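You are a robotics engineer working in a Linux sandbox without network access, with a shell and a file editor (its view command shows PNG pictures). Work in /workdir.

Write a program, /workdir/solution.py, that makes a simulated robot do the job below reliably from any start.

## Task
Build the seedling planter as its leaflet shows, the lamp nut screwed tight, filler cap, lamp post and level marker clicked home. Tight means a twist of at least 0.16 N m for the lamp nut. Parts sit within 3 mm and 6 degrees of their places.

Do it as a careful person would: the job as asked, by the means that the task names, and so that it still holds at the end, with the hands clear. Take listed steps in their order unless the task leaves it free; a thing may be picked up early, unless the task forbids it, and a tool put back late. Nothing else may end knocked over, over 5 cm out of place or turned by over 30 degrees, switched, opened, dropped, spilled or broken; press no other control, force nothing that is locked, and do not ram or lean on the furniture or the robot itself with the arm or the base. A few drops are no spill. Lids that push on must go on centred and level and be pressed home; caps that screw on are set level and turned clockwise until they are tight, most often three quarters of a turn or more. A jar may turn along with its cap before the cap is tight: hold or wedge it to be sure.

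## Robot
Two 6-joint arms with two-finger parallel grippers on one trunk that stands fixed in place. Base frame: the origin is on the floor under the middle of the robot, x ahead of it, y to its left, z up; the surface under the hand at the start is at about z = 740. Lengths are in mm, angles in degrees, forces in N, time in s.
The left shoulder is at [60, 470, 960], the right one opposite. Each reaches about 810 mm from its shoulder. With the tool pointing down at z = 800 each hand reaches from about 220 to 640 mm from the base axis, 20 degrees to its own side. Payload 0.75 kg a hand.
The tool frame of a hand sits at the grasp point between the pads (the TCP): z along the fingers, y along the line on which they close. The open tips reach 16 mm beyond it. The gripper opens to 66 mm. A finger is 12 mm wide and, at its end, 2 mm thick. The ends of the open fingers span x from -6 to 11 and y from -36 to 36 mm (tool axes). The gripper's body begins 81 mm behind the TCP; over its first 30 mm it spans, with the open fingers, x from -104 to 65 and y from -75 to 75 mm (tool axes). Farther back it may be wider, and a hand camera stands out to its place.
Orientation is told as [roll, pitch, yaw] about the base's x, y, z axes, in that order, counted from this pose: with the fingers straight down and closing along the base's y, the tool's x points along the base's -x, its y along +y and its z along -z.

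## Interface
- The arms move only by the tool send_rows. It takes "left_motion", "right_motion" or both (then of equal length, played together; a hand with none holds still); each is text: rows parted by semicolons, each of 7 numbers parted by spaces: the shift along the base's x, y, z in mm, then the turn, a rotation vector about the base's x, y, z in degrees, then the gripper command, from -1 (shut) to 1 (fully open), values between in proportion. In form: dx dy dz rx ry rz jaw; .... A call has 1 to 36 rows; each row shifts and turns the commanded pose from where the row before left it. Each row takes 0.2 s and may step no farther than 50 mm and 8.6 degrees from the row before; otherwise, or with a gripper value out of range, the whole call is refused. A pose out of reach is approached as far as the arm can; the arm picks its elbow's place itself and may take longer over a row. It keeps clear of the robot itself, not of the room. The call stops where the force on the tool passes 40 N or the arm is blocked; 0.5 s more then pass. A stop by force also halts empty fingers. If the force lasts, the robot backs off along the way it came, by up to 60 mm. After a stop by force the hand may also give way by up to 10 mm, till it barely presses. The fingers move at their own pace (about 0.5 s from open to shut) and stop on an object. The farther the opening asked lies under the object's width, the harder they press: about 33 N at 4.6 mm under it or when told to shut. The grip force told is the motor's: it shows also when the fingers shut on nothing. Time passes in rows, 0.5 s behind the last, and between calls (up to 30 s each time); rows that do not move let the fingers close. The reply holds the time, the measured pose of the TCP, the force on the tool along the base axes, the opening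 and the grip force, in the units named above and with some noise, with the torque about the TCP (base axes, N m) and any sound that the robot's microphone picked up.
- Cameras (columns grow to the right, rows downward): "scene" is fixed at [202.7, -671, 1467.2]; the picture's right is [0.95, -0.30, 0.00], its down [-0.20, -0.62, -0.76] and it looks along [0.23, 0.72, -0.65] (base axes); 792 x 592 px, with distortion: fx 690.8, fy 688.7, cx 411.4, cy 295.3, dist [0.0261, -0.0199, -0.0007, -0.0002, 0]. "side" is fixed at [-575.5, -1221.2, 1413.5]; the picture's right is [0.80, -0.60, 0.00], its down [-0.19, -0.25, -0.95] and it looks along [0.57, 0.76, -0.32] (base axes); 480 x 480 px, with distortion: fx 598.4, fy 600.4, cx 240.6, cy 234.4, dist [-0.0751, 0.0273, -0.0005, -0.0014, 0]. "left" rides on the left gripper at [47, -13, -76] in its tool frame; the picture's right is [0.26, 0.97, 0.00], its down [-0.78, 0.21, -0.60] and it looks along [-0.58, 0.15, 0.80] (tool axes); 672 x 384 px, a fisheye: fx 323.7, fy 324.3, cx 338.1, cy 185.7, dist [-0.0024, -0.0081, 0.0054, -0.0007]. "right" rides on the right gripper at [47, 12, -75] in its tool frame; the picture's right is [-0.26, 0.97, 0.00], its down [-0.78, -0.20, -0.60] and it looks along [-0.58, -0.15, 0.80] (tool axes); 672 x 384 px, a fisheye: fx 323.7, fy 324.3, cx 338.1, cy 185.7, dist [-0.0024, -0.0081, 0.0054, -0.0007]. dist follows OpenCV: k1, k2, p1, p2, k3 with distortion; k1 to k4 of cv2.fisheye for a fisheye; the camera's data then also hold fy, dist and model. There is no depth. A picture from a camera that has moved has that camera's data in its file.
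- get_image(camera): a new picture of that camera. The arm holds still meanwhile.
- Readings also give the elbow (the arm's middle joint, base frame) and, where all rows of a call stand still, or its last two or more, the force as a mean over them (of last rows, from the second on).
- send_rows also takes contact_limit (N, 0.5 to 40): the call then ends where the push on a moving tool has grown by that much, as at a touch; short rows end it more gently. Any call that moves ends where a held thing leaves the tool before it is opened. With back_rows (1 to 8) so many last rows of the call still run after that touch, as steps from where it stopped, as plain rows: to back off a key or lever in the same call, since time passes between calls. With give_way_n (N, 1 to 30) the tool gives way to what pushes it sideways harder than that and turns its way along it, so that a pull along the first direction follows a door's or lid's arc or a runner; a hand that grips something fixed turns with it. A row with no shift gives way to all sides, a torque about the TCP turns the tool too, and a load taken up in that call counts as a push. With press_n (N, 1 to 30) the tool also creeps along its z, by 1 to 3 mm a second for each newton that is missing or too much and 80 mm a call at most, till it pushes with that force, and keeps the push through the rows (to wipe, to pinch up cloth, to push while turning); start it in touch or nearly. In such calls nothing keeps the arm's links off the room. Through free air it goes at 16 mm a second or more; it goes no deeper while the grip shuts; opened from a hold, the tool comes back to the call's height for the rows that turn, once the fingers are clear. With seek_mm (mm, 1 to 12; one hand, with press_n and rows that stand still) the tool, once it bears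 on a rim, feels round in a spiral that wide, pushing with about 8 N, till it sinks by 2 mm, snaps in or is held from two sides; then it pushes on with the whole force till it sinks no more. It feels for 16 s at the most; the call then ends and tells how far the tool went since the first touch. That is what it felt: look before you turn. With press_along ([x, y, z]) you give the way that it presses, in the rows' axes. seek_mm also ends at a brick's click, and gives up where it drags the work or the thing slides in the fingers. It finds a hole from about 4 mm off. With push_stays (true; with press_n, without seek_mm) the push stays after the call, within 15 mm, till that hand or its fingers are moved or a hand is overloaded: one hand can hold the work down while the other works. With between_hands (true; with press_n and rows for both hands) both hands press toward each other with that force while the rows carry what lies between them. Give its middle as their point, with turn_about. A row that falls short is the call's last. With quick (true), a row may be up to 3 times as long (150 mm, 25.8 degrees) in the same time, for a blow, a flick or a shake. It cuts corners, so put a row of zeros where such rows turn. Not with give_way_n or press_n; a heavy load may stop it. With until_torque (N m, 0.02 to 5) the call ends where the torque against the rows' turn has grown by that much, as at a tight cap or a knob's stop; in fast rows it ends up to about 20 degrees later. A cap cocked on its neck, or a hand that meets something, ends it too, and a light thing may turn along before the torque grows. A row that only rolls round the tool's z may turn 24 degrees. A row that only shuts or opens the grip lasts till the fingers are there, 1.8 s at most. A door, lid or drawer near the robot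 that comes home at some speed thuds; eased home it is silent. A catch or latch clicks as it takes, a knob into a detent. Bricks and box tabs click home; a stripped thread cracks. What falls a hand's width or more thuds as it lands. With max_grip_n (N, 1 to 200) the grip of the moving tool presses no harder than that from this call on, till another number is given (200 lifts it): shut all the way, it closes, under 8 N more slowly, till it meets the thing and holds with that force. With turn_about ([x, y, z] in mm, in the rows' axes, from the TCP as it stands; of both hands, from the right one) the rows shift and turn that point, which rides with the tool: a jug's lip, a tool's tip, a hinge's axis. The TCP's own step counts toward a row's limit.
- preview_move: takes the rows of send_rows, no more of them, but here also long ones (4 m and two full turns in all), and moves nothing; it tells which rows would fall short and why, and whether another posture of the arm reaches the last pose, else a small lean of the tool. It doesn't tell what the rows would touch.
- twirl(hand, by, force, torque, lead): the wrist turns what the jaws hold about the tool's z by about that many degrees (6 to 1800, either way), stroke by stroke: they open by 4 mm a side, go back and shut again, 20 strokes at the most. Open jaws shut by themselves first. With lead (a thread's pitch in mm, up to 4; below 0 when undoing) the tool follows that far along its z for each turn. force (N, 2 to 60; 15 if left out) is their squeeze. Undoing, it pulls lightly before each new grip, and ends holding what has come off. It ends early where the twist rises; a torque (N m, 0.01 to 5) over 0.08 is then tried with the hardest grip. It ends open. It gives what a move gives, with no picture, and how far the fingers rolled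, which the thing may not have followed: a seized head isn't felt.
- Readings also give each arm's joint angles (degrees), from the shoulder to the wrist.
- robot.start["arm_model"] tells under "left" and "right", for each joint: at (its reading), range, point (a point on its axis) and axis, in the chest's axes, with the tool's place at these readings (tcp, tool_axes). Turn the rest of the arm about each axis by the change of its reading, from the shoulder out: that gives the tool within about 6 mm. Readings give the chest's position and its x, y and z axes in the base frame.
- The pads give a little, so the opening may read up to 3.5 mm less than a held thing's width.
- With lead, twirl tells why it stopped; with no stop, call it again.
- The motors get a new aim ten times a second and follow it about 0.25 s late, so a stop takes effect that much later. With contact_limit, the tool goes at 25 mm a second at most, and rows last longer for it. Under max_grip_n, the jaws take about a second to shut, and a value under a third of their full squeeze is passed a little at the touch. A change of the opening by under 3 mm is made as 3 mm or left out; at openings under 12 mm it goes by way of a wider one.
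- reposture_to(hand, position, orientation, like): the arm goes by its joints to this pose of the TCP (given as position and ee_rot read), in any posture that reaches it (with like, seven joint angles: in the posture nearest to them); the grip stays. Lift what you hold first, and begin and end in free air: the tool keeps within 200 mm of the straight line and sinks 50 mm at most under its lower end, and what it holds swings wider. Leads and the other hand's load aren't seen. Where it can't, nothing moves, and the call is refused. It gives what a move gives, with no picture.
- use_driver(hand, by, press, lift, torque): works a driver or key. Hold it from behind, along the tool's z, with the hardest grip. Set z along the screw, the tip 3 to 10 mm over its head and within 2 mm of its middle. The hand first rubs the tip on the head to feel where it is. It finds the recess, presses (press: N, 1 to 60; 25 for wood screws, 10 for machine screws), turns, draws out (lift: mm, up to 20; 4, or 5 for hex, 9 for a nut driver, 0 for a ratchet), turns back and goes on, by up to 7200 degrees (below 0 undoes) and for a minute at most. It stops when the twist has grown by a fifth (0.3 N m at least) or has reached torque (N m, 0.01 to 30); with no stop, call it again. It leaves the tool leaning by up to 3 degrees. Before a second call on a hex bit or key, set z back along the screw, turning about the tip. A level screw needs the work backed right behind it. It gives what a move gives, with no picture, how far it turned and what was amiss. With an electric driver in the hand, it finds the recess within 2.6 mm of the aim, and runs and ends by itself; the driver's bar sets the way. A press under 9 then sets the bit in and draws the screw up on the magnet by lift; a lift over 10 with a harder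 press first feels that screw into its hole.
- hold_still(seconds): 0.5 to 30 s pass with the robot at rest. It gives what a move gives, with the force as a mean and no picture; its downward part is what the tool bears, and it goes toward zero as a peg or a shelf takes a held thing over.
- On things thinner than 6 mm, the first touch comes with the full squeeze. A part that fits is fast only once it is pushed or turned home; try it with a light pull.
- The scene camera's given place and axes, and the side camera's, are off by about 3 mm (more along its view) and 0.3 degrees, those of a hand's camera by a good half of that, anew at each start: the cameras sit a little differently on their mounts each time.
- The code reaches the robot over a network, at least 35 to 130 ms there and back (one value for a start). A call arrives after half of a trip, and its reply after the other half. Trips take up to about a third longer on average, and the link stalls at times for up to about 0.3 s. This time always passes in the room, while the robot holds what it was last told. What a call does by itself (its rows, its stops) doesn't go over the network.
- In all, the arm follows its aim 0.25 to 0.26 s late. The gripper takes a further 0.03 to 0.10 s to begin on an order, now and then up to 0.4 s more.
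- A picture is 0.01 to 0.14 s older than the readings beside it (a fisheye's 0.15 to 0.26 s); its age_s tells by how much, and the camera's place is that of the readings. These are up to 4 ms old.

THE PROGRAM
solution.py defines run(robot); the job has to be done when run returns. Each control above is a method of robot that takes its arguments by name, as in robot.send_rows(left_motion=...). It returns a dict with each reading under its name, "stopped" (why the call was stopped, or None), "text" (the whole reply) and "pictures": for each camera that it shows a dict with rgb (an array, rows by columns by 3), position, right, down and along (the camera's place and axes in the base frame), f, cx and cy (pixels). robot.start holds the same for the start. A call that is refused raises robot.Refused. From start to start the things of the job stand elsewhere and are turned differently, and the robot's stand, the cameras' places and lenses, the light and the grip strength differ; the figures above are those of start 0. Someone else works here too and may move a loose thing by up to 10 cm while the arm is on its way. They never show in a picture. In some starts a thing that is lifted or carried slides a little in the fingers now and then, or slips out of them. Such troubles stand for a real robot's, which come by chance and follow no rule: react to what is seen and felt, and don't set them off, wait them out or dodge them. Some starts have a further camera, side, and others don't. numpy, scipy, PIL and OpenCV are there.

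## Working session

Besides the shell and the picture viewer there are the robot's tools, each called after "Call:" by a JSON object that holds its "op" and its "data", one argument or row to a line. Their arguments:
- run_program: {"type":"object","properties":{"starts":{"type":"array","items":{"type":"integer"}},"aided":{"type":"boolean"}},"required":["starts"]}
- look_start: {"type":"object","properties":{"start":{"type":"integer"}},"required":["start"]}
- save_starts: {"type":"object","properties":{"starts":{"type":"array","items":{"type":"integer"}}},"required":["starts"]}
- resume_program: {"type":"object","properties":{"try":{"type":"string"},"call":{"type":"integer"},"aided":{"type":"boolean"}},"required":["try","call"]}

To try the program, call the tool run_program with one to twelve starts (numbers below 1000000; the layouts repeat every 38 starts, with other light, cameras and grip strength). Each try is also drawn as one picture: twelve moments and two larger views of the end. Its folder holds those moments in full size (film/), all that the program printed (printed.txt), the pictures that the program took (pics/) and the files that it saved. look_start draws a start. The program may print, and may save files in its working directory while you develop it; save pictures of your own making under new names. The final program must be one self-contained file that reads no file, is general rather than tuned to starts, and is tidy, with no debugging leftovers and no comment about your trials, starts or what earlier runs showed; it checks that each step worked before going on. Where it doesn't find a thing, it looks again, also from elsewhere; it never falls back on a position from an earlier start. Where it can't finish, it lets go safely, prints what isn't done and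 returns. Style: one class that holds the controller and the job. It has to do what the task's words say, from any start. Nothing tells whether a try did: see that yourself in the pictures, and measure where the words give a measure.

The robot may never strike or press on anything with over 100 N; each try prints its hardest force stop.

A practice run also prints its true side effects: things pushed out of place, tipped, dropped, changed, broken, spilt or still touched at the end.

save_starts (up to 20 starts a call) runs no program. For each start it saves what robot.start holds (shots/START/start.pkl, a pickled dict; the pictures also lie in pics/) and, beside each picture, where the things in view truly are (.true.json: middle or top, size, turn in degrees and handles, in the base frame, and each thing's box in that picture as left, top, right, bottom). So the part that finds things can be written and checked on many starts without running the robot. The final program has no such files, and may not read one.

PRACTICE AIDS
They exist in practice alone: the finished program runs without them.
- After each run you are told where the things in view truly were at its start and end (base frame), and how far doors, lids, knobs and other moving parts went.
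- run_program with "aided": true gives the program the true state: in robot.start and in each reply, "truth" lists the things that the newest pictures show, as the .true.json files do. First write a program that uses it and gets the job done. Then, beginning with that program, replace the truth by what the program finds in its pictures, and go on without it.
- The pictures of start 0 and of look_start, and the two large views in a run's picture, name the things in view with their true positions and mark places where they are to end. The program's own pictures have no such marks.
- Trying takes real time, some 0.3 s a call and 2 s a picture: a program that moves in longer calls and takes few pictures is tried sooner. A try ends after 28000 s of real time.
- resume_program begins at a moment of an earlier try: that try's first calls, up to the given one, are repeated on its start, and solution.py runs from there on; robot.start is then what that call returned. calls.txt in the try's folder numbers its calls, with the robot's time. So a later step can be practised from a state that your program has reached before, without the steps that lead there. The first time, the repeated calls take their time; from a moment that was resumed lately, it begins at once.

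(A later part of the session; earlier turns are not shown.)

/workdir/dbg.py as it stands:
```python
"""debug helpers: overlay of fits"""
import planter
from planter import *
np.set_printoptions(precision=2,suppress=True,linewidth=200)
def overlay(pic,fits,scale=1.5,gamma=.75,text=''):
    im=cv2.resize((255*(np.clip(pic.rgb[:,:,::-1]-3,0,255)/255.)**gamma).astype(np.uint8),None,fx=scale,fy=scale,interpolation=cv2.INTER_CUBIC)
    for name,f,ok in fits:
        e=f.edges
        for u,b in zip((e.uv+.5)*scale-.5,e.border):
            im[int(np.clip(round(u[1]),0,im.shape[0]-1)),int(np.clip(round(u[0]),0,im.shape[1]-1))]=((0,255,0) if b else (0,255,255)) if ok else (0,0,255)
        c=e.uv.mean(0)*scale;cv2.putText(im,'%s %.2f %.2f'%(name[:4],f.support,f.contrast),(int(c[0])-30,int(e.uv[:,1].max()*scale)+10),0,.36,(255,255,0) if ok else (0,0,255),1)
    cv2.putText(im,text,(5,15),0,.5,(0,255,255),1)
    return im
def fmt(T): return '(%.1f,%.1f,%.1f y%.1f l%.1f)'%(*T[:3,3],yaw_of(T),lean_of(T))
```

```bash
cd /workdir; cat src/5_plan.py; cat src/3_models.py
```

```text
    # ------------------------------------------------------------ planning

    def obstacles(self, *but):
        """All that stands about, but for these things."""
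        poses = [(t, self.pose(t)) for t in self.things if t.base is not None]
        strip = obstacle(STRIP, upright(0, min([-435] + [pose[1, 3] for _, pose in poses])))
        return [*self.fixtures, strip, *(obstacle(t.model, pose) for t, pose in poses if all(t is not b for b in but))]

    def clearance(self, balls, obstacles):
        """The least distance from these balls (base frame) to the obstacles, up to 30 mm."""
        P, radius, least = balls[:, :3], balls[:, 3], 30.0
        for model, to_model, middle in obstacles:
            near = norm(P - middle) - radius < model.size + least
            if near.any():
                least = min(least, (distance(model.solids, apply(to_model, P[near])) - radius[near]).min())
        return least

    def room(self, hand, tool, balls, obstacles):
        """How clear of the table and the obstacles the forearm and these balls (tool's frame) are."""
        points = forward(hand.shoulder, backward(hand.shoulder, tool))[1]
        balls = np.vstack([np.c_[apply(tool, balls[:, :3]), balls[:, 3]],
                           np.c_[np.linspace(points[2], points[3], 7), np.full(7, 45)]])
        return min(self.clearance(balls, obstacles), (balls[:, 2] - balls[:, 3]).min() - TABLE)

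    def strain(self, hand, *tools):
        """A cost for how near to its limits the arm is at these poses of the tool."""
        worst = 0
        for tool in tools:
            q = backward(self.shoulder(hand), tool) - self.x[hand.slot][:6]
            if (q < LIMITS[0]).any() or (q > LIMITS[1]).any():
                return np.inf
            q = q / DEGREE
            excess = np.array([(q[1] - 58) / 10, (-42 - q[2]) / 18, abs(q[3]) / 70, (32 - q[4]) / 15, (q[4] - 102) / 5,
                               (abs(q[5]) - 150) / 20]).clip(0)
            worst = max(worst, excess @ excess)
        return worst

    def grip_room(self, hand, tool, width, picking, obstacles):
        """How clear the hand is where it picks up or lets go a thing of that width, and on its way from there."""
        opening = min(width + (PICK_SPARE if picking else PLACE_SPARE), 66)
        balls = hand_balls(opening)
        balls[:, 3] -= 6 * (balls[:, 2] > 0)
        least = self.room(hand, tool, balls, obstacles)
        if least >= 1:
            wide = hand_balls(66 if picking else opening)
            least = min(least, self.room(hand, backed(tool, HOVER / 2), balls, obstacles),
                        *(self.room(hand, lifted(backed(tool, HOVER), rise), wide, obstacles) for rise in (0, 45, 90)))
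        return least

    def plan(self, thing, start, goal, how, ignored=None):
        """The best way to carry a thing from start to goal: its cost, the hand, the grasp and the thing's spin at the goal."""
        obstacles, lifts, options = self.obstacles(thing, ignored), lifting(thing, start, how), []
        grips, turns = (thing.kind.waist, [0]) if how is FLAT else (thing.kind.grips, range(0, 360, 360 // thing.kind.fold))
        for hand, (rank, (point, yaws, width)), tilt in itertools.product(self.hands, enumerate(grips), how.tilts):
            picks, places = {}, {}
            for yaw in yaws:
                tool, *later = (pose @ grasp(point, yaw, tilt, how.pinch) for pose in [start] + lifts)
                picks[yaw] = self.strain(hand, tool, backed(tool, HOVER), *later) + awkwardness(tool) / 3
            for yaw in np.unique(np.add.outer(yaws, turns) % 360):
                tool = goal @ grasp(point, yaw, tilt, how.pinch)
                places[yaw] = self.strain(hand, tool, lifted(tool, how.entry + STAGE)) + awkwardness(tool)
            for yaw, spin in itertools.product(yaws, turns):
                cost = picks[yaw] + places[(yaw + spin) % 360] + rank
                if cost < np.inf:
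                    options.append((cost + abs(wrap(yaw_of(goal) + spin - yaw_of(start))) / 600,
                                    hand, point, width, tilt, yaw, spin))
        best, rooms = Bag(cost=np.inf), {}
        for cost, hand, point, width, tilt, yaw, spin in sorted(options, key=lambda option: option[0]):
            if cost > best.cost:
                break
            for picking, pose, angle in ((True, start, yaw), (False, lifted(goal, thing.kind.drop), (yaw + spin) % 360)):
                key = picking, hand.name, point, width, tilt, angle
                if key not in rooms:
                    rooms[key] = self.grip_room(hand, pose @ grasp(point, angle, tilt, how.pinch), width, picking, obstacles)
                cost += np.inf if rooms[key] < 1 else (max(8 - rooms[key], 0) / 4) ** 2
            if cost < best.cost:
                best = Bag(cost=cost, hand=hand, grasp=grasp(point, yaw, tilt, how.pinch), spin=upright(0, 0, 0, spin),
                           width=width, how=how)
        return best

    def easiest_shift(self, thing, ignored=None):
        """The least that it costs to lift a thing and set it down again, and by which of the shifts."""
        for how in SHIFTS:
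            cost = self.plan(thing, self.pose(thing), self.pose(thing), how, ignored).cost
            if cost < np.inf:
                break
        return cost, how

    def free_seats(self, thing, rest, yaws, kept_clear=()):
        """Poses on the table, well apart from each other and from all else, for a thing to be set down at; the near first."""
        start, obstacles, given = self.pose(thing), self.obstacles(thing) + list(kept_clear), []
        for spot in sorted(PARKING_SPOTS, key=lambda spot: norm(spot - start[:2, 3]) + spot[0]):
            if all(norm(spot - other) > 45 for other in given):
                for seat in (upright(*spot, yaw=yaw) @ rest for yaw in yaws):
                    if self.clearance(points_of(thing.model, seat, 10), obstacles) >= 30:
                        given.append(spot)
                        yield seat

    def raised(self, hand, tool, height):
        """The tool's pose lifted to at least that height, and drawn in as far as the arm's reach asks."""
        tool = lifted(tool, max(height - tool[2, 3], 0))
        inward = unit((hand.shoulder - tool[:3, 3]) * [1, 1, 0])
        for _ in range(40 * (height > 0)):
            q = backward(self.shoulder(hand), tool) / DEGREE
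            if q[2] > -58 and q[4] < 118:
                break
            tool = frame(6 * inward) @ tool
        return tool

    def travel(self, hand, goal):
        """Takes the tool to a true pose, no higher than is needed to pass over what stands between."""
        for other in self.hands:
            if other is not hand and other.out:
                self.rest(other)
        hand.out = True
        start, obstacles, shoulder = self.pose(hand), self.obstacles(hand.held), self.shoulder(hand)
        balls = hand_balls(max(hand.opening, hand.gap))
        if hand.held:
            balls = np.vstack([balls, points_of(hand.held.model, inverse(start) @ self.pose(hand.held))])
        ends = [(tool[:3, 3], self.room(hand, tool, balls, obstacles)) for tool in (start, goal)]

        def lack(q):
            """By how much the hand has too little room; right above the ends it needs hardly more than it has there."""
            tool = forward(shoulder, q)[0]
            need = min(22, *(room - 1 + norm((tool[:3, 3] - end) * [0.5, 0.5, 0.1]) for end, room in ends))
            return max(need - self.room(hand, tool, balls, obstacles), 0)

        best, heights = Bag(cost=np.inf, lack=np.inf), [0, *np.arange(min(start[2, 3], goal[2, 3]) + 25, 1130, 25)]
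        for pair in [*zip(heights, heights), *itertools.permutations(heights[::2], 2)]:
            over = [self.raised(hand, tool, height) for tool, height in zip((start, goal), pair)]
            cost = (over[0][2, 3] + over[1][2, 3]) / 100
            if cost > best.cost or pair[0] != pair[1] and best.lack < 6:
                continue
            up, down = ([backward(shoulder, tool) for tool in straight(*leg)] for leg in ((start, over[0]), (over[1], goal)))
            across = np.linspace(up[-1], down[0], int(abs(down[0] - up[-1]) @ [35, 35, 25, 10, 12, 8]) + 2)
            path = np.vstack([up, across, down])
            beyond = abs(path - path.clip(*LIMITS))
            if (beyond < beyond[[0, -1]].max(0) + OVERRUN).all():
                lacks = [max(map(lack, leg)) for leg in (up, across, down)]
                if cost + sum(lacks) < best.cost:
                    best = Bag(cost=cost + sum(lacks), lack=max(lacks), path=path)
        if best.lack > 15:
            raise Trouble('no free way for the %s hand' % hand.name)
        errors = np.linspace(hand.q - best.path[0], self.joints(hand, goal) - best.path[-1], len(best.path))
        self.drive(hand, paced(hand.shoulder, best.path + errors))

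    def rest(self, hand):
        """Takes a hand out of the other's way."""
        others_out = [other.out for other in self.hands]
        for other in self.hands:
            other.out = False
        self.travel(hand, frame(hand.shoulder * [1, 0.9, 0] + [230, 0, 990]) @ pointing(0, 0))
        for other, out in zip(self.hands, others_out):
            other.out = out and other is not hand

    def view(self, hand, point, distance=300, avoid=()):
        """Takes a hand to where its camera sees a point well, from another side than the directions in avoid."""
        obstacles, balls, here, options = self.obstacles(hand.held), hand_balls(66), hand.q, []
        for yaw, tilt, far in itertools.product(range(-180, 180, 20), (-15, 0, 15, 30), (1, 1.2, 1.45)):
            tool = pointing(yaw, tilt)
            sight = tool[:3, :3] @ unit(np.array([-0.42 if hand.held is None else -0.25, 0, 1]))
            tool[:3, 3] = point - far * distance * sight - tool[:3, :3] @ hand.mount[:3, 3]
            cost = self.strain(hand, tool)
            if cost < np.inf:
                cost += 4 * (far - 1) + norm(backward(hand.shoulder, tool) - here) / 2 + (tilt / 40) ** 2
                options.append((cost + sum(4 * math.exp(-(norm(sight - s) / 0.35) ** 2) for s in avoid), tool, sight))
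        for _, tool, sight in sorted(options, key=lambda option: option[0]):
            if self.room(hand, tool, balls, obstacles) > 25 + 40 * bool(hand.held) and tool[2, 3] > self.floor:
                self.travel(hand, tool)
                return sight
        return None

# ---------------------------------------------------------------- the kit

WORK_AREA = np.array([(190, -490), (860, 650)])
HOLES = [(x, -22) for x in (-105, -35, 35, 105)]
STEM, NECK, FENCE, SOCKET = (105, 30), (-105, 30), (-45, 28.2), (0, 78.2)


def on_side(foot, top):
    """The pose of a thing that lies on two points (radius, height) of its profile."""
    slope = math.atan2(top[0] - foot[0], top[1] - foot[1])
    return frame((-top[1] / 2, 0, foot[0] * math.cos(slope) - foot[1] * math.sin(slope)), turn((0, math.pi / 2 - slope, 0)))


def kind(parts, grips, fold=24, count=1, drop=0, sure=1.0, fallen=(), waist=(), squeeze=200, holder=(), bulk=()):
    """A kind of part: it looks the same fold times in a turn, and a fit that scores sure is taken to be it.

    Its grips, the best first, are (pinch point, the tool's possible yaws, width); they press with no more than squeeze.
    It is let go drop above its seat. At first it stands in its holder, if it has one; later it may rest in other ways.
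    A long one is carried lying by the grips at its waist.
    """
    parked = frame(-parts[0].lo[2] * UP) if holder else STANDING
    return Bag(model=shape(*parts, bulk=bulk), standing=shape(*holder, *parts, bulk=bulk), grips=grips, fold=fold, count=count,
               drop=drop, sure=sure, squeeze=squeeze, parked=parked, rests=[*fallen, *[parked] * len(holder)],
               waist=waist or grips)


ANY, ALONG, ACROSS = range(0, 360, 15), (0, 180), (90, 270)
STANDING = np.eye(4)
HOLDER = block('wood', (21.7, 21.7), (0, 30))
KINDS = {
    'trough': kind([lathe('green', [(10.1, 0, 4.5), (10.7, 62, 2.4)], core=(134.1, 49.1)),
                    block('green', (17.7, 19.5), (0, 62), (0, 76.5)),
                    lathe(None, [(5.7, 6), (5.7, 62, 2.4)], core=(134.1, 49.1)), block(None, (8.3, 8.3), (20, 62), SOCKET),
                    block('black', (19.15, 15.1), (6, 12.5), FENCE), block(None, (17.95, 13.9), (6, 12.5), FENCE),
                    rod('black', 17.6, (6, 16), STEM), rod(None, 16.5, (6, 16), STEM)],
                   [((142.3, -10, 48), ACROSS, 6), ((-112, -57.3, 48), ALONG, 6), ((0, -57.3, 48), ALONG, 6)], fold=1, sure=1.1),
    'deck': kind([block('white', (145, 59.2), (7, 10.5)), block('white', (26, 6), (8, 33.5), (0, 19.8), 1.5),
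                  rod('white', 13.3, (9, 22.7), NECK), rod(None, 10.2, (7, 22.7), NECK), rod(None, 5.2, (7, 10.5), STEM),
                  *[rod(None, 17.4, (7, 10.5), at) for at in HOLES]], [((0, 19.8, 20), ALONG, 12)], fold=1, sure=1.1),
    'head': kind([block('white', (11, 40), (0, 18.3), (0, -50)), block('white', (13.9, 13.9), (0, 22.3)),
                  block(None, (8.3, 8.3), (0, 22.3)), block('white', (124.8, 23), (0, 18.3), (0, -100), 3.8)],
                 [((0, 0, 11), [270], 28), ((0, 0, 11), [90], 28)], fold=1, sure=1.1),
    'post': kind([block('steel', (7.95, 7.95), (5, 175)), block('black', (11.6, 11.6), (149.7, 155)),
                  rod('steel', 2.7, (174, 189), bevel=0.5)], [((0, 0, 166), ALONG + ACROSS, 16)], fold=4, sure=0.85,
                 fallen=[on_side((7.95, 5), (11.6, 149.7))], holder=[HOLDER],
                 waist=[((0, 0, z), ALONG, 16) for z in (92, 108, 76, 124, 60, 138, 45)]),
    'pump': kind([block('black', (17, 13), (0, 24.6), bevel=1.5), rod('blue', 6.9, (24.6, 50), bevel=1)],
                 [((0, 0, 18), ACROSS, 34), ((0, 0, 18), ALONG, 26), ((0, 0, 37), ANY, 14)], fold=2,
                 fallen=[on_side((17, 0), (17, 25)), on_side((13, 0), (13, 25)) @ upright(0, 0, 0, 90)]),
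    'pot': kind([lathe('black', [(14, 0), (17.2, 32)]), rod('black', 20.1, (32, 41), bevel=0.3),
                 lathe(None, [(12, 3), (14.7, 41)])], [((0, 0, 37), ANY, 40)], count=4, drop=4,
                fallen=[on_side((14, 0), (20.1, 32))]),
    'plug': kind([lathe('brown', [(11.5, 0), (14.6, 50)])], [((0, 0, 43), ANY, 29)], count=4, drop=5,
                 fallen=[on_side((11.5, 0), (14.6, 50))], bulk=[rod('green', 9, (50, 61))]),
    'dome': kind([lathe('clear', [(23, 0), (21.6, 41, 8.5)])], [((0, 0, z), ANY, 45) for z in (24, 29, 33)], count=4,
                 sure=0.6, squeeze=10, fallen=[on_side((23, 0), (21.9, 33))]),
    'float': kind([rod('white', 15, (0, 18.5), bevel=1), lathe('white', [(4.05, 18.5), (4.05, 83), (2.7, 85)])],
                  [((0, 0, 34), ANY, 8), ((0, 0, 60), ANY, 8)],
                  fallen=[on_side((15, 0), (15, 18)), on_side((15, 18), (4, 83))]),
    'cap': kind([rod('blue', 16.4, (0, 15.7), bevel=1)], [((0, 0, 9.5), ANY, 33)]),
    'nut': kind([lathe('black', [(14.7, 0, 2), (14.7, 16.5, 0.5)])], [((0, 0, 9.5), ANY, 29)], sure=0.85),
    'marker': kind([lathe('red', [(8, 0), (8, 11), (5, 15)])], [((0, 0, 8), ANY, 16)], fallen=[on_side((8, 0), (8, 11))]),
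}
ELBOW_ROOM = shape(rod('black', 90, (0, 50)))
LEAFLET = kind([block('white', (150, 212), (-4, 1), (150, 0))], [], fold=1, sure=0.8)
LEAFLET_SLOPE = frame(R=turn((0, -60 * DEGREE, 0)))
# Kept clear of: the robot's stand, the wall, and the strip of the table that begins to the right of the kit.
SURROUNDINGS = [obstacle(shape(block('black', half, (0, height))), upright(*at))
                for at, half, height in (((23, 0), (160, 700), 95), ((550, 760), (500, 100), 600))]
STRIP = shape(block('black', (400, 200), (0, 45), (600, -245)))
WORKPLACES = [upright(x, y, yaw=180) for x, y in ((392, 20), (392, 8), (384, 32), (376, 44), (370, 56))]
PINCH = np.array([4, 0, 11.0])
TILTS = (0, 10, -10, 20, -20, 30, -30, 38, -38, 45, -45, 52, -52)


def fitting(parent, seat, entry, reach=0, lean=0, slack=2, force=0, shake=0, play=(3, 5), tilts=TILTS, pinch=PINCH):
    """How a part goes in: its seat on its parent, how high above it they first meet, and the push that clicks it home.

    It enters leaning by so many degrees, with slack between its leading side and the wall there. That side is reach
    from its axis, below 0 where it goes over a peg. It is shaken down with that force, and may then seem off its seat
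    by play (mm, degrees). The tool holds it at its point pinch, by one of the tilts.
    """
    return Bag(parent=parent, seat=frame(seat), entry=entry, reach=reach, lean=lean * DEGREE, slack=slack * bool(lean),
               force=force, shake=shake, play=np.multiply(play, (1, DEGREE)), tilts=tilts, pinch=pinch)


# The leaflet's steps, in its order.
FITTINGS = {
    'pump': [fitting('trough', (*FENCE, 6), 6.5, 21, 7)],
    'float': [fitting('trough', (*STEM, 6), 10, 15, 7)],
    'deck': [fitting('trough', (0, 0, 56), 28, shake=2, play=(3, 1.4))],
    'marker': [fitting('deck', (*STEM, 26.5), 8.5, force=22)],
    'cap': [fitting('deck', (*NECK, 11), 11.7, -16, 7, force=22)],
    'pot': [fitting('deck', (*at, -21.5), 32) for at in HOLES[::-1]],
    'plug': [fitting('deck', (*at, -19.5), 39) for at in HOLES[::-1]],
    'dome': [fitting('deck', (*at, 10.5), 9, -23, 6, play=(4.5, 8)) for at in HOLES[::-1]],
    'post': [fitting('trough', (*SOCKET, 26.5), 30.5, 11, 8, 4, force=22, tilts=(0, -38, -45, -52))],
    'head': [fitting('post', (0, 0, 155), 20, -11, 8, 3)],
    'nut': [fitting('post', (0, 0, 182.6), 7.4, tilts=(0,), pinch=np.array([1, 0, 11.0]))],
}
BENEATH = {'plug': 'pot', 'dome': 'plug'}
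# Ways to move a thing on the table; the second, by the very fingertips, is for one at the end of the arm's reach.
SHIFTS = [fitting(None, (0, 0, 0), 24, tilts=TILTS + (48, -48, 55, -55)),
          fitting(None, (0, 0, 0), 24, tilts=(48, -48, 52, -52, 55, -55, 58), pinch=PINCH + 7 * UP)]
# The way to move a fallen thing as it lies.
FLAT = fitting(None, (0, 0, 0), 24, tilts=[side * tilt for tilt in (90, 75, 105, 60, 120, 45, 135) for side in (1, -1)])
STROKE, TIGHT = 148 * DEGREE, 0.3
EASY = 6


def towed(start, point, marks):
    """The poses that the trough slides through as a point of it is drawn from mark to mark."""
    route = [start]
    for mark in marks:
        at = apply(route[-1], point)[:2]
        arm, step = at - route[-1][:2, 3], mark - at
        T = upright(0, 0, yaw=yaw_of(route[-1]) + (arm[0] * step[1] - arm[1] * step[0]) / (125 ** 2 + arm @ arm) / DEGREE)
        route.append(frame(np.r_[mark - apply(T, point)[:2], 0]) @ T)
    return route


# ---------------------------------------------------------------- an arm

UPPER_ARM, FOREARM, WRIST = np.array([59.6, 0, 300]), 300.0, 199.8
FLANGE = np.array([[0, 0, 1], [0, 1, 0], [-1, 0, 0.0]])
LIMITS = np.array([(-160, -98, -64, -168, 8, -170), (160, 69.2, 82, 168, 120, 170)]) * DEGREE
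OVERRUN = np.array([10, 2, 2, 5, 3, 4.5]) * DEGREE
COMPLIANCE = np.array([0.27, 0.43, 0.3, 2.0, 0.9, 1.0]) * DEGREE / 1000
FRICTION = np.array([0.13, 1.1, 0.5, 0.2, 0.22, 0.18]) * DEGREE
LOCAL_LAG = np.array([0.04, 0.12, 0.12, 0.08, 0.1, 0.06]) * DEGREE


def forward(shoulder, q):
    """The tool's pose at the joint angles q, and a point on each joint's axis with its direction."""
    upper = turn((0, 0, q[0])) @ turn((0, q[1], 0))
    fore = upper @ turn((0, q[2], 0)) @ turn((q[3], 0, 0))
    hand = fore @ turn((0, q[4], 0)) @ turn((q[5], 0, 0))
    elbow = shoulder + upper @ UPPER_ARM
    wrist = elbow + FOREARM * fore[:, 0]
    return (frame(wrist + WRIST * hand[:, 0], hand @ FLANGE), np.array([shoulder, shoulder, elbow, wrist, wrist, wrist]),
            np.array([UP, upper[:, 1], upper[:, 1], fore[:, 0], fore[:, 1], hand[:, 0]]))


def backward(shoulder, tool):
    """The joint angles of a tool's pose, elbow up; a stretched arm if it is out of reach."""
    x, y, z = tool[:3, 3] - WRIST * tool[:3, 2] - shoulder
    span, upper = math.hypot(x, y, z), math.hypot(*UPPER_ARM)
    bend = math.acos(max(-1, min(1, (span ** 2 - upper ** 2 - FOREARM ** 2) / (2 * upper * FOREARM))))
    rise = math.atan2(z, math.hypot(x, y)) + math.atan2(FOREARM * math.sin(bend), upper + FOREARM * math.cos(bend))
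    crank, swing = math.atan2(UPPER_ARM[2], UPPER_ARM[0]), math.atan2(y, x)
    M = turn((0, rise - bend, 0)) @ turn((0, 0, -swing)) @ tool[:3, :3] @ FLANGE.T
    return np.array([swing, crank - rise, bend - crank, math.atan2(M[1, 0], -M[2, 0]),
                     math.acos(max(-1, min(1, M[0, 0]))), math.atan2(M[0, 1], M[0, 2])])


def torques(points, axes, at, force):
    """The joints' torques (N mm) from a force at a point of the tool."""
    return (axes * np.cross(at - points, force)).sum(1)


def weight_on_joints(shoulder, q):
    """About what the arm's own weight puts on each joint, in N m."""
    tool, points, axes = forward(shoulder, q)
    masses = [(tool[:3, 3] - 110 * tool[:3, 2], 6), (points[3], 3), (points[2], 2)]
    return sum(torques(points, axes, at, -0.008 * UP) * (np.arange(6) < joints) for at, joints in masses)


def lattice(x, y, z, radius):
    """Balls of a radius at all combinations of these coordinates."""
    return np.array([(*p, radius) for p in itertools.product(x, y, z)], float)


def hand_balls(opening):
    """Balls (x, y, z, radius) in the tool's frame that stand for the hand with its cameras."""
    finger = [lattice(np.linspace(*x, 3), y, [z], radius) for x, y, z, radius in (
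        ((-1, 9), (0, 2.4), 16, 0), ((-4, 10.5), (0.8, 5.7), 8, 0.5), ((-7, 12), (1.6, 9), 0, 1),
        ((-11, 15), (2.6, 13), -10, 1), ((-15, 18), (3.5, 17), -20, 1.5), ((-21, 22), (6, 15, 23.5), -35, 2),
        ((-26, 30), (8, 17, 25), -50, 3), ((-20, 20), (30, 40), -59, 4))]
    finger = np.vstack(finger) + [0, opening / 2, 0, 0]
    return np.vstack([finger, finger * [1, -1, 1, 1], lattice((-18, 0, 18), np.linspace(-71, 71, 11), [-89], 8),
                      lattice((28, 45, 62), (-18, 0, 18), (-75, -90), 10),
                      lattice((-35, -55, -75, -96), (-15, 15), (-108, -134), 12),
                      lattice([0], [0], (-125, -150, -175, -200), 42)])


def grasp(point, yaw, tilt, pinch=PINCH):
    """The tool's pose in a thing's frame when it pinches that point."""
    return frame(point) @ pointing(yaw, tilt) @ frame(-pinch)


def model_of(thing, rest):
    """How a thing on the table shows; once it is lost its holder, which may be empty, no longer counts."""
    return thing.kind.standing if rest is STANDING and not thing.lost else thing.kind.model


def swung(base, angle):
    """A held thing's pose in the tool's frame, once it has swung between the fingertips by so many degrees."""
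    return frame(PINCH, turn((0, angle * DEGREE, 0))) @ frame(-PINCH) @ base


def points_of(model, pose, radius=0):
    """Some points of a model's edges and flanks at a pose, as balls."""
    P = np.vstack([model.P, model.flanks[:, [0, 1, 3]]])
    P = apply(pose, P[::len(P) // 200 + 1])
    return np.c_[P, np.full(len(P), radius)]


def lifted(T, rise):
    return frame((0, 0, rise)) @ T


def backed(tool, way):
    """A tool's pose drawn back; a tilted one turns a little steeper, so that the wrist stays bent at full reach."""
    return frame(apply(tool, -way * UP), turn(np.cross(UP, tool[:3, 2]) * way / 500) @ tool[:3, :3])


def lifting(thing, start, how):
    """The poses that a thing is lifted through. A lying post held by its head would swing, so it is first raised on its foot."""
    poses = [start]
    if thing.name == 'post' and lean_of(start) > 45 and how is not FLAT:
        foot, axis = np.r_[start[:2, 3] + 5 * start[:2, 2], TABLE], unit(np.cross(start[:3, 2], UP))
        poses = [frame(foot, turn(axis * angle * DEGREE)) @ frame(-foot) @ start for angle in range(0, 73, 18)]
    return poses[1:] + [lifted(poses[-1], 45 if start[2, 3] > TABLE + 3 else 38 if thing.name == 'post' else 22)]


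def awkwardness(tool):
    """A cost for a tilted tool, and for a camera that looks at the fingertips from low down."""
    sight = tool[:3, :3] @ unit(PINCH - MOUNT[:3, 3] * [1, 0, 1])
    return ((180 - lean_of(tool)) / 35) ** 2 + (max(math.acos(-sight[2]) / DEGREE - 42, 0) / 20) ** 2


def straight(start, goal):
    way = difference(start, goal)
    return [start @ nudge(way * share) for share in np.linspace(0, 1, int(norm(way[:3]) / 12) + 2)]


def paced(shoulder, path, fastest=42):
    """The rows along a path of joint angles: slow at both ends, and within a row's limits between."""
    tools = [forward(shoulder, q)[0] for q in path]
    steps = np.array([difference(a, b) for a, b in zip(tools, tools[1:])])
    way = np.r_[0, np.cumsum(np.maximum(norm(steps[:, :3]), 310 * norm(steps[:, 3:])) + 1e-6)]
    marks = [0]
    while marks[-1] < way[-1]:
        marks.append(marks[-1] + min(fastest, 10 + 0.8 * marks[-1], 2.5 + 0.5 * (way[-1] - marks[-1])))
    return np.array([np.interp(marks[1:], way, joint) for joint in path.T]).T


HOVER, STAGE, PICK_SPARE, PLACE_SPARE = 50, 17, 18, 9
# What the arm's error model leaves over, and the least error of a fit.
LOCAL_ERROR = np.array([0.6, 0.6, 0.6, 0.12 * DEGREE, 0.12 * DEGREE, 0.12 * DEGREE])
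FIT_ERROR = np.array([0.15, 0.15, 0.2, 0.15 * DEGREE, 0.15 * DEGREE, 0.1 * DEGREE])
SURVEY = [[(450, 90), (570, 70), (540, 280), (690, 430), (430, 450)],
          [(450, -40), (570, -30), (540, -210), (690, -320), (420, -330)]]
SEARCH_SPOTS = np.array([(x, y) for y in (60, 260, 480, -140, -340) for x in (340, 520, 700)])
# Nothing is set down by the narrow gap between the robot's stand and the trough's workplace.
PARKING_SPOTS = np.array([(x, y) for x in range(262, 600, 20) for y in range(-420, 560, 20) if x > 290 or abs(y) > 130])
```

```bash
cd /workdir; cat devrun.py; cat v/mkres.sh; cat v/p.sh
```

```text
"""dev wrapper: logs, overlays, checkpoints"""
import sys,os,json,pickle,time,traceback,importlib
sys.path.insert(0,'/workdir')
from dbg import *
class Rob:
    def __init__(s,robot,n=0): s.r=robot;s.start=robot.start;s.n=n;s.log=[];s.last=robot.start;s.Refused=robot.Refused;s.truth=robot.start.get('truth')
    def __getattr__(s,name):
        f=getattr(s.r,name)
        def g(**kw):
            if s.__dict__.get('cut') and name=='send_rows':
                k=[k for k in kw if k.endswith('_motion')][0];rows=kw[k].split(';');s.cut=False
                kw[k]=';'.join(rows[:-2]+[' '.join(x.split()[:6]+['1']) for x in rows[-2:]])
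            t=time.time();r=f(**kw);s.n+=1
            if 'time_s' in r: s.last=r
            if r.get('truth'): s.truth=r['truth']
            s.log.append(dict(n=s.n,name=name,kw=kw,r={k:v for k,v in r.items() if k!='pictures'},dt=time.time()-t,pic={c:{k:v for k,v in p.items() if k!='rgb'} for c,p in r.get('pictures',{}).items()}))
            extra=[l for l in r.get('text','').split('\n') if l and not l.startswith(('time_s','left_','right_','chest','stops so far','stopped in row')) and 'joints allow' not in l] if name!='get_image' else []
            if r.get('stopped') or extra: print('   #%d'%s.n,name,'STOP' if r.get('stopped') else '',r.get('stopped') or '',extra)
            return r
        return g
D6=np.array([1,1,1,DEGREE,DEGREE,DEGREE])
class Dev(Builder):
    verbose=2;depth=0
    def say(s,*a): print('#%d'%s.robot.n,*a,flush=True)
    def photograph(s,h): s.pic=super().photograph(h);s.fits=[];return s.pic
    def match(s,pic,h,t,*a):
        f=super().match(pic,h,t,*a)
        if f: s.fits.append([t.name,f,False]);f.t=t
        return f
    def absorb(s,h,t,f):
        for e in s.fits:
            if e[1] is f: e[2]=True
        super().absorb(h,t,f)
    def look(s,h,*w,**k):
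        was={id(t):s.pose(t) for t in w if t.base is not None};known=[t.known for t in s.things]
        ok=super().look(h,*w,**k);os.makedirs('ov',exist_ok=True)
        fits=[e for e in s.fits if e[2] or e[1].support>.45 or e[0] in [t.name for t in w]]
        cv2.imwrite('ov/%03d.jpg'%s.robot.n,overlay(s.pic,fits,text=str(s.robot.n)),[cv2.IMWRITE_JPEG_QUALITY,92])
        q={}
        for n,f,o in s.fits:
            if o or id(f.t) not in q: q[id(f.t)]='%.2f/%.2f/%d'%(f.support,f.contrast,f.count)
        s.say(' look',h.name[0],' '.join('%s%s[%s] d=%s'%('' if t.seen else '!',t.name,q.get(id(t),''),(difference(was[id(t)],s.pose(t))/D6).round(1) if id(t) in was and t.base is not None else '') for t in w),
              *[('+' if t.known else 'LOST ')+t.name+('(%.0f,%.0f)[%s]'%(*s.pose(t)[:2,3],q.get(id(t),''))) for t,k in zip(s.things,known) if k!=t.known])
        s.dump('ov/%03d.pkl'%s.robot.n,h=h.name)
        return ok
    def drive(s,h,path,free=True,**k):
        q0=h.q;r=super().drive(h,path,free,**k)
        e=forward(h.shoulder,h.q)[0][:3,3]-forward(h.shoulder,path[-1])[0][:3,3]
        if s.verbose>1: s.say('   drive',h.name[0],len(path),'mv',((path[-1]-q0)/DEGREE).round(1),'err',((h.q-path[-1])/DEGREE).round(2),'tcp',e.round(1),'' if free else 'C F%s gap %s'%(s.F,h.gap))
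        return r
    def grip(s,h,o,*a): super().grip(h,o,*a);s.say(' grip %.0f'%o,'gap',h.gap,'F',s.robot.last[h.name+'_grip_force'])
    def roll(s,h,a,**k): super().roll(h,a,**k);s.say('   roll to %.0f at %.1f twist %.2f gap %.1f z %.1f'%(a/DEGREE,h.q[5]/DEGREE,h.twist,h.gap,s.pose(h)[2,3]),h.stopped or '')
    def pick(s,t,w):
        T=s.pose(t)@w.grasp;s.say('PICK',t.name,fmt(s.pose(t)),w.hand.name,'cost %.1f tilt %.0f'%(w.cost,180-lean_of(T)),(s.joints(w.hand,T)/DEGREE).round(0));return super().pick(t,w)
    def find(s,t,*a):
        try: return super().find(t,*a)
        except Trouble as e:
            if 'not to be found' in str(e): raise RuntimeError(str(e))
            raise
    def set_down(s,h,seat,r): s.say('SET DOWN',h.held.name,fmt(seat));return super().set_down(h,seat,r)
    def miss(s,t,p,seat):
        m=super().miss(t,p,seat);s.say(' miss',t.name,(m/D6).round(1));return m
    def send(s,h,aims,*a,**k):
        try: return super().send(h,aims,*a,**k)
        finally:
            s.F=s.robot.last[h.name+'_contact_force'];s.Tq=s.robot.last[h.name+'_ft_torque']
    def insist(s,step,*a):
        if step.__name__!='rest': s.checkpoint('%s %s'%(step.__name__,a[0] if a else ''))
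        return super().insist(step,*a)
    def dump(s,path,**k):
        class P(pickle.Pickler):
            def persistent_id(p,o): return 'grain' if isinstance(o,np.ndarray) and o.ndim==3 and o.shape[0]>300 else NAMED.get(id(o))
        P(open(path,'wb')).dump(dict(n=s.robot.n,state={k:v for k,v in s.__dict__.items() if k not in('robot','pic','fits')},**k))
    def checkpoint(s,tag):
        s.dump('ck_%03d.pkl'%s.robot.n,tag=tag);s.say('CHECKPOINT',tag,'t=%.0f'%s.robot.last['time_s'],'real %.0f'%(time.time()-T0))
    def show(s):
        print('; '.join(t.name+fmt(s.pose(t)) for t in s.things if t.base is not None))
        for h in s.hands: x=s.x[h.slot];print(h.name,'off',x[:6]/DEGREE,'sag',x[6:12]/DEGREE,'shift',x[12:15],'lag',(h.lag[:12]/DEGREE).round(2))
    def resume(s):
        steps=[(s.fetch_trough,)]*(not s.the('pump').done)
        for n,fs in FITTINGS.items(): steps+=[(s.fit_in,n,k) for k in range(sum(t.done for t in s.all(n)),len(fs))]
        return steps+[(s.tighten,)]
class Drop(Dev):
    """practice only: lets parts fall early in the carry, to exercise the recovery"""
    todo=();armed=False
    def take(s,t,w):
        super().take(t,w)
        if t.name in s.todo and s.the('trough').base[0,3]<440: s.todo=[n for n in s.todo if n!=t.name];s.armed=True
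    def send(s,h,aims,*a,**k):
        if s.armed and h.held and len(aims)>8:
            s.armed=False;r=int(np.random.default_rng(int(abs(h.q[0])*1e6)).integers(3,10));s.robot.cut=True
            super().send(h,aims[:r+2],*a,**k);s.say('LET FALL',h.held and h.held.name,r,h.held and fmt(s.pose(h.held)))
            s.reckon_aim(h);s.grip(h,0);return False
        return super().send(h,aims,*a,**k)
OBJ={**{'k:'+n:k for n,k in KINDS.items()},**{'m:'+n:k.model for n,k in KINDS.items()},**{'s:'+n:k.standing for n,k in KINDS.items()},'bare':KINDS['post'].model,'holder':shape(HOLDER),'leaf':LEAFLET.model,'standing':STANDING,'grain':np.zeros((384,672,2),np.float32)}
NAMED={id(o):n for n,o in OBJ.items()}
def load(path):
    class U(pickle.Unpickler):
        def persistent_load(u,n): return OBJ[n]
    return U(open(path,'rb')).load()
def patch(b):
    if 'scenery' not in b.__dict__:
        b.scenery=[]
        if len(b.fixtures)>2: l=b.new_thing('leaflet',LEAFLET);b.put(l,None,inverse(b.fixtures[2][1]),[0]*6);b.scenery=[l]
T0=time.time()
def begin(robot,ck=None,cls=Dev):
    if ck is None: return cls(Rob(robot))
    c=load(ck);b=cls.__new__(cls);b.__dict__.update(c['state']);b.robot=Rob(robot,c['n'])
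    for t in b.things: t.model=model_of(t,t.rest) if t.parent is None else t.kind.model
    for h in b.hands: h.__dict__.setdefault('astray',0)
    patch(b)
    return b
def guard(b,f):
    try: f()
    except Exception: traceback.print_exc(file=sys.stdout)
    finally:
        b.checkpoint('end');b.show();pickle.dump(b.robot.log,open('log.pkl','wb'))
#!/bin/sh
# mkres.sh run ck nsteps : writes a resuming solution.py
cat > /workdir/solution.py <<EOT
import sys;sys.path.insert(0,'/workdir')
from devrun import *
def run(robot):
    out=sys.stdout;sys.stdout=open('dev.txt','w')
    try:
        b=begin(robot,'/workdir/runs/$1/ck_$2.pkl')
        def go():
            for st in b.resume()[:$3]: b.insist(*st)
            print('The steps are done')
        guard(b,go)
    finally:
        sys.stdout.close();sys.stdout=out
        print(''.join(l[:100] for l in open('dev.txt') if l.startswith(('Trouble','The ','Not done','Traceback')))[-500:])
EOT
#!/bin/sh
# p.sh run from to [nodrive]
awk -v a=$2 -v b=$3 '{ if (match($0,/^ *#[0-9]+/)) { s=substr($0,RSTART,RLENGTH); gsub(/[ #]/,"",s); n=s+0 } if (n>=a && n<=b) print }' /workdir/runs/$1/dev.txt | if [ -n "$4" ]; then grep -v "  drive"; else cat; fi | sed 's/  */ /g; s/\[ /[/g; s/ \]/]/g' | cut -c1-${W:-230}
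```

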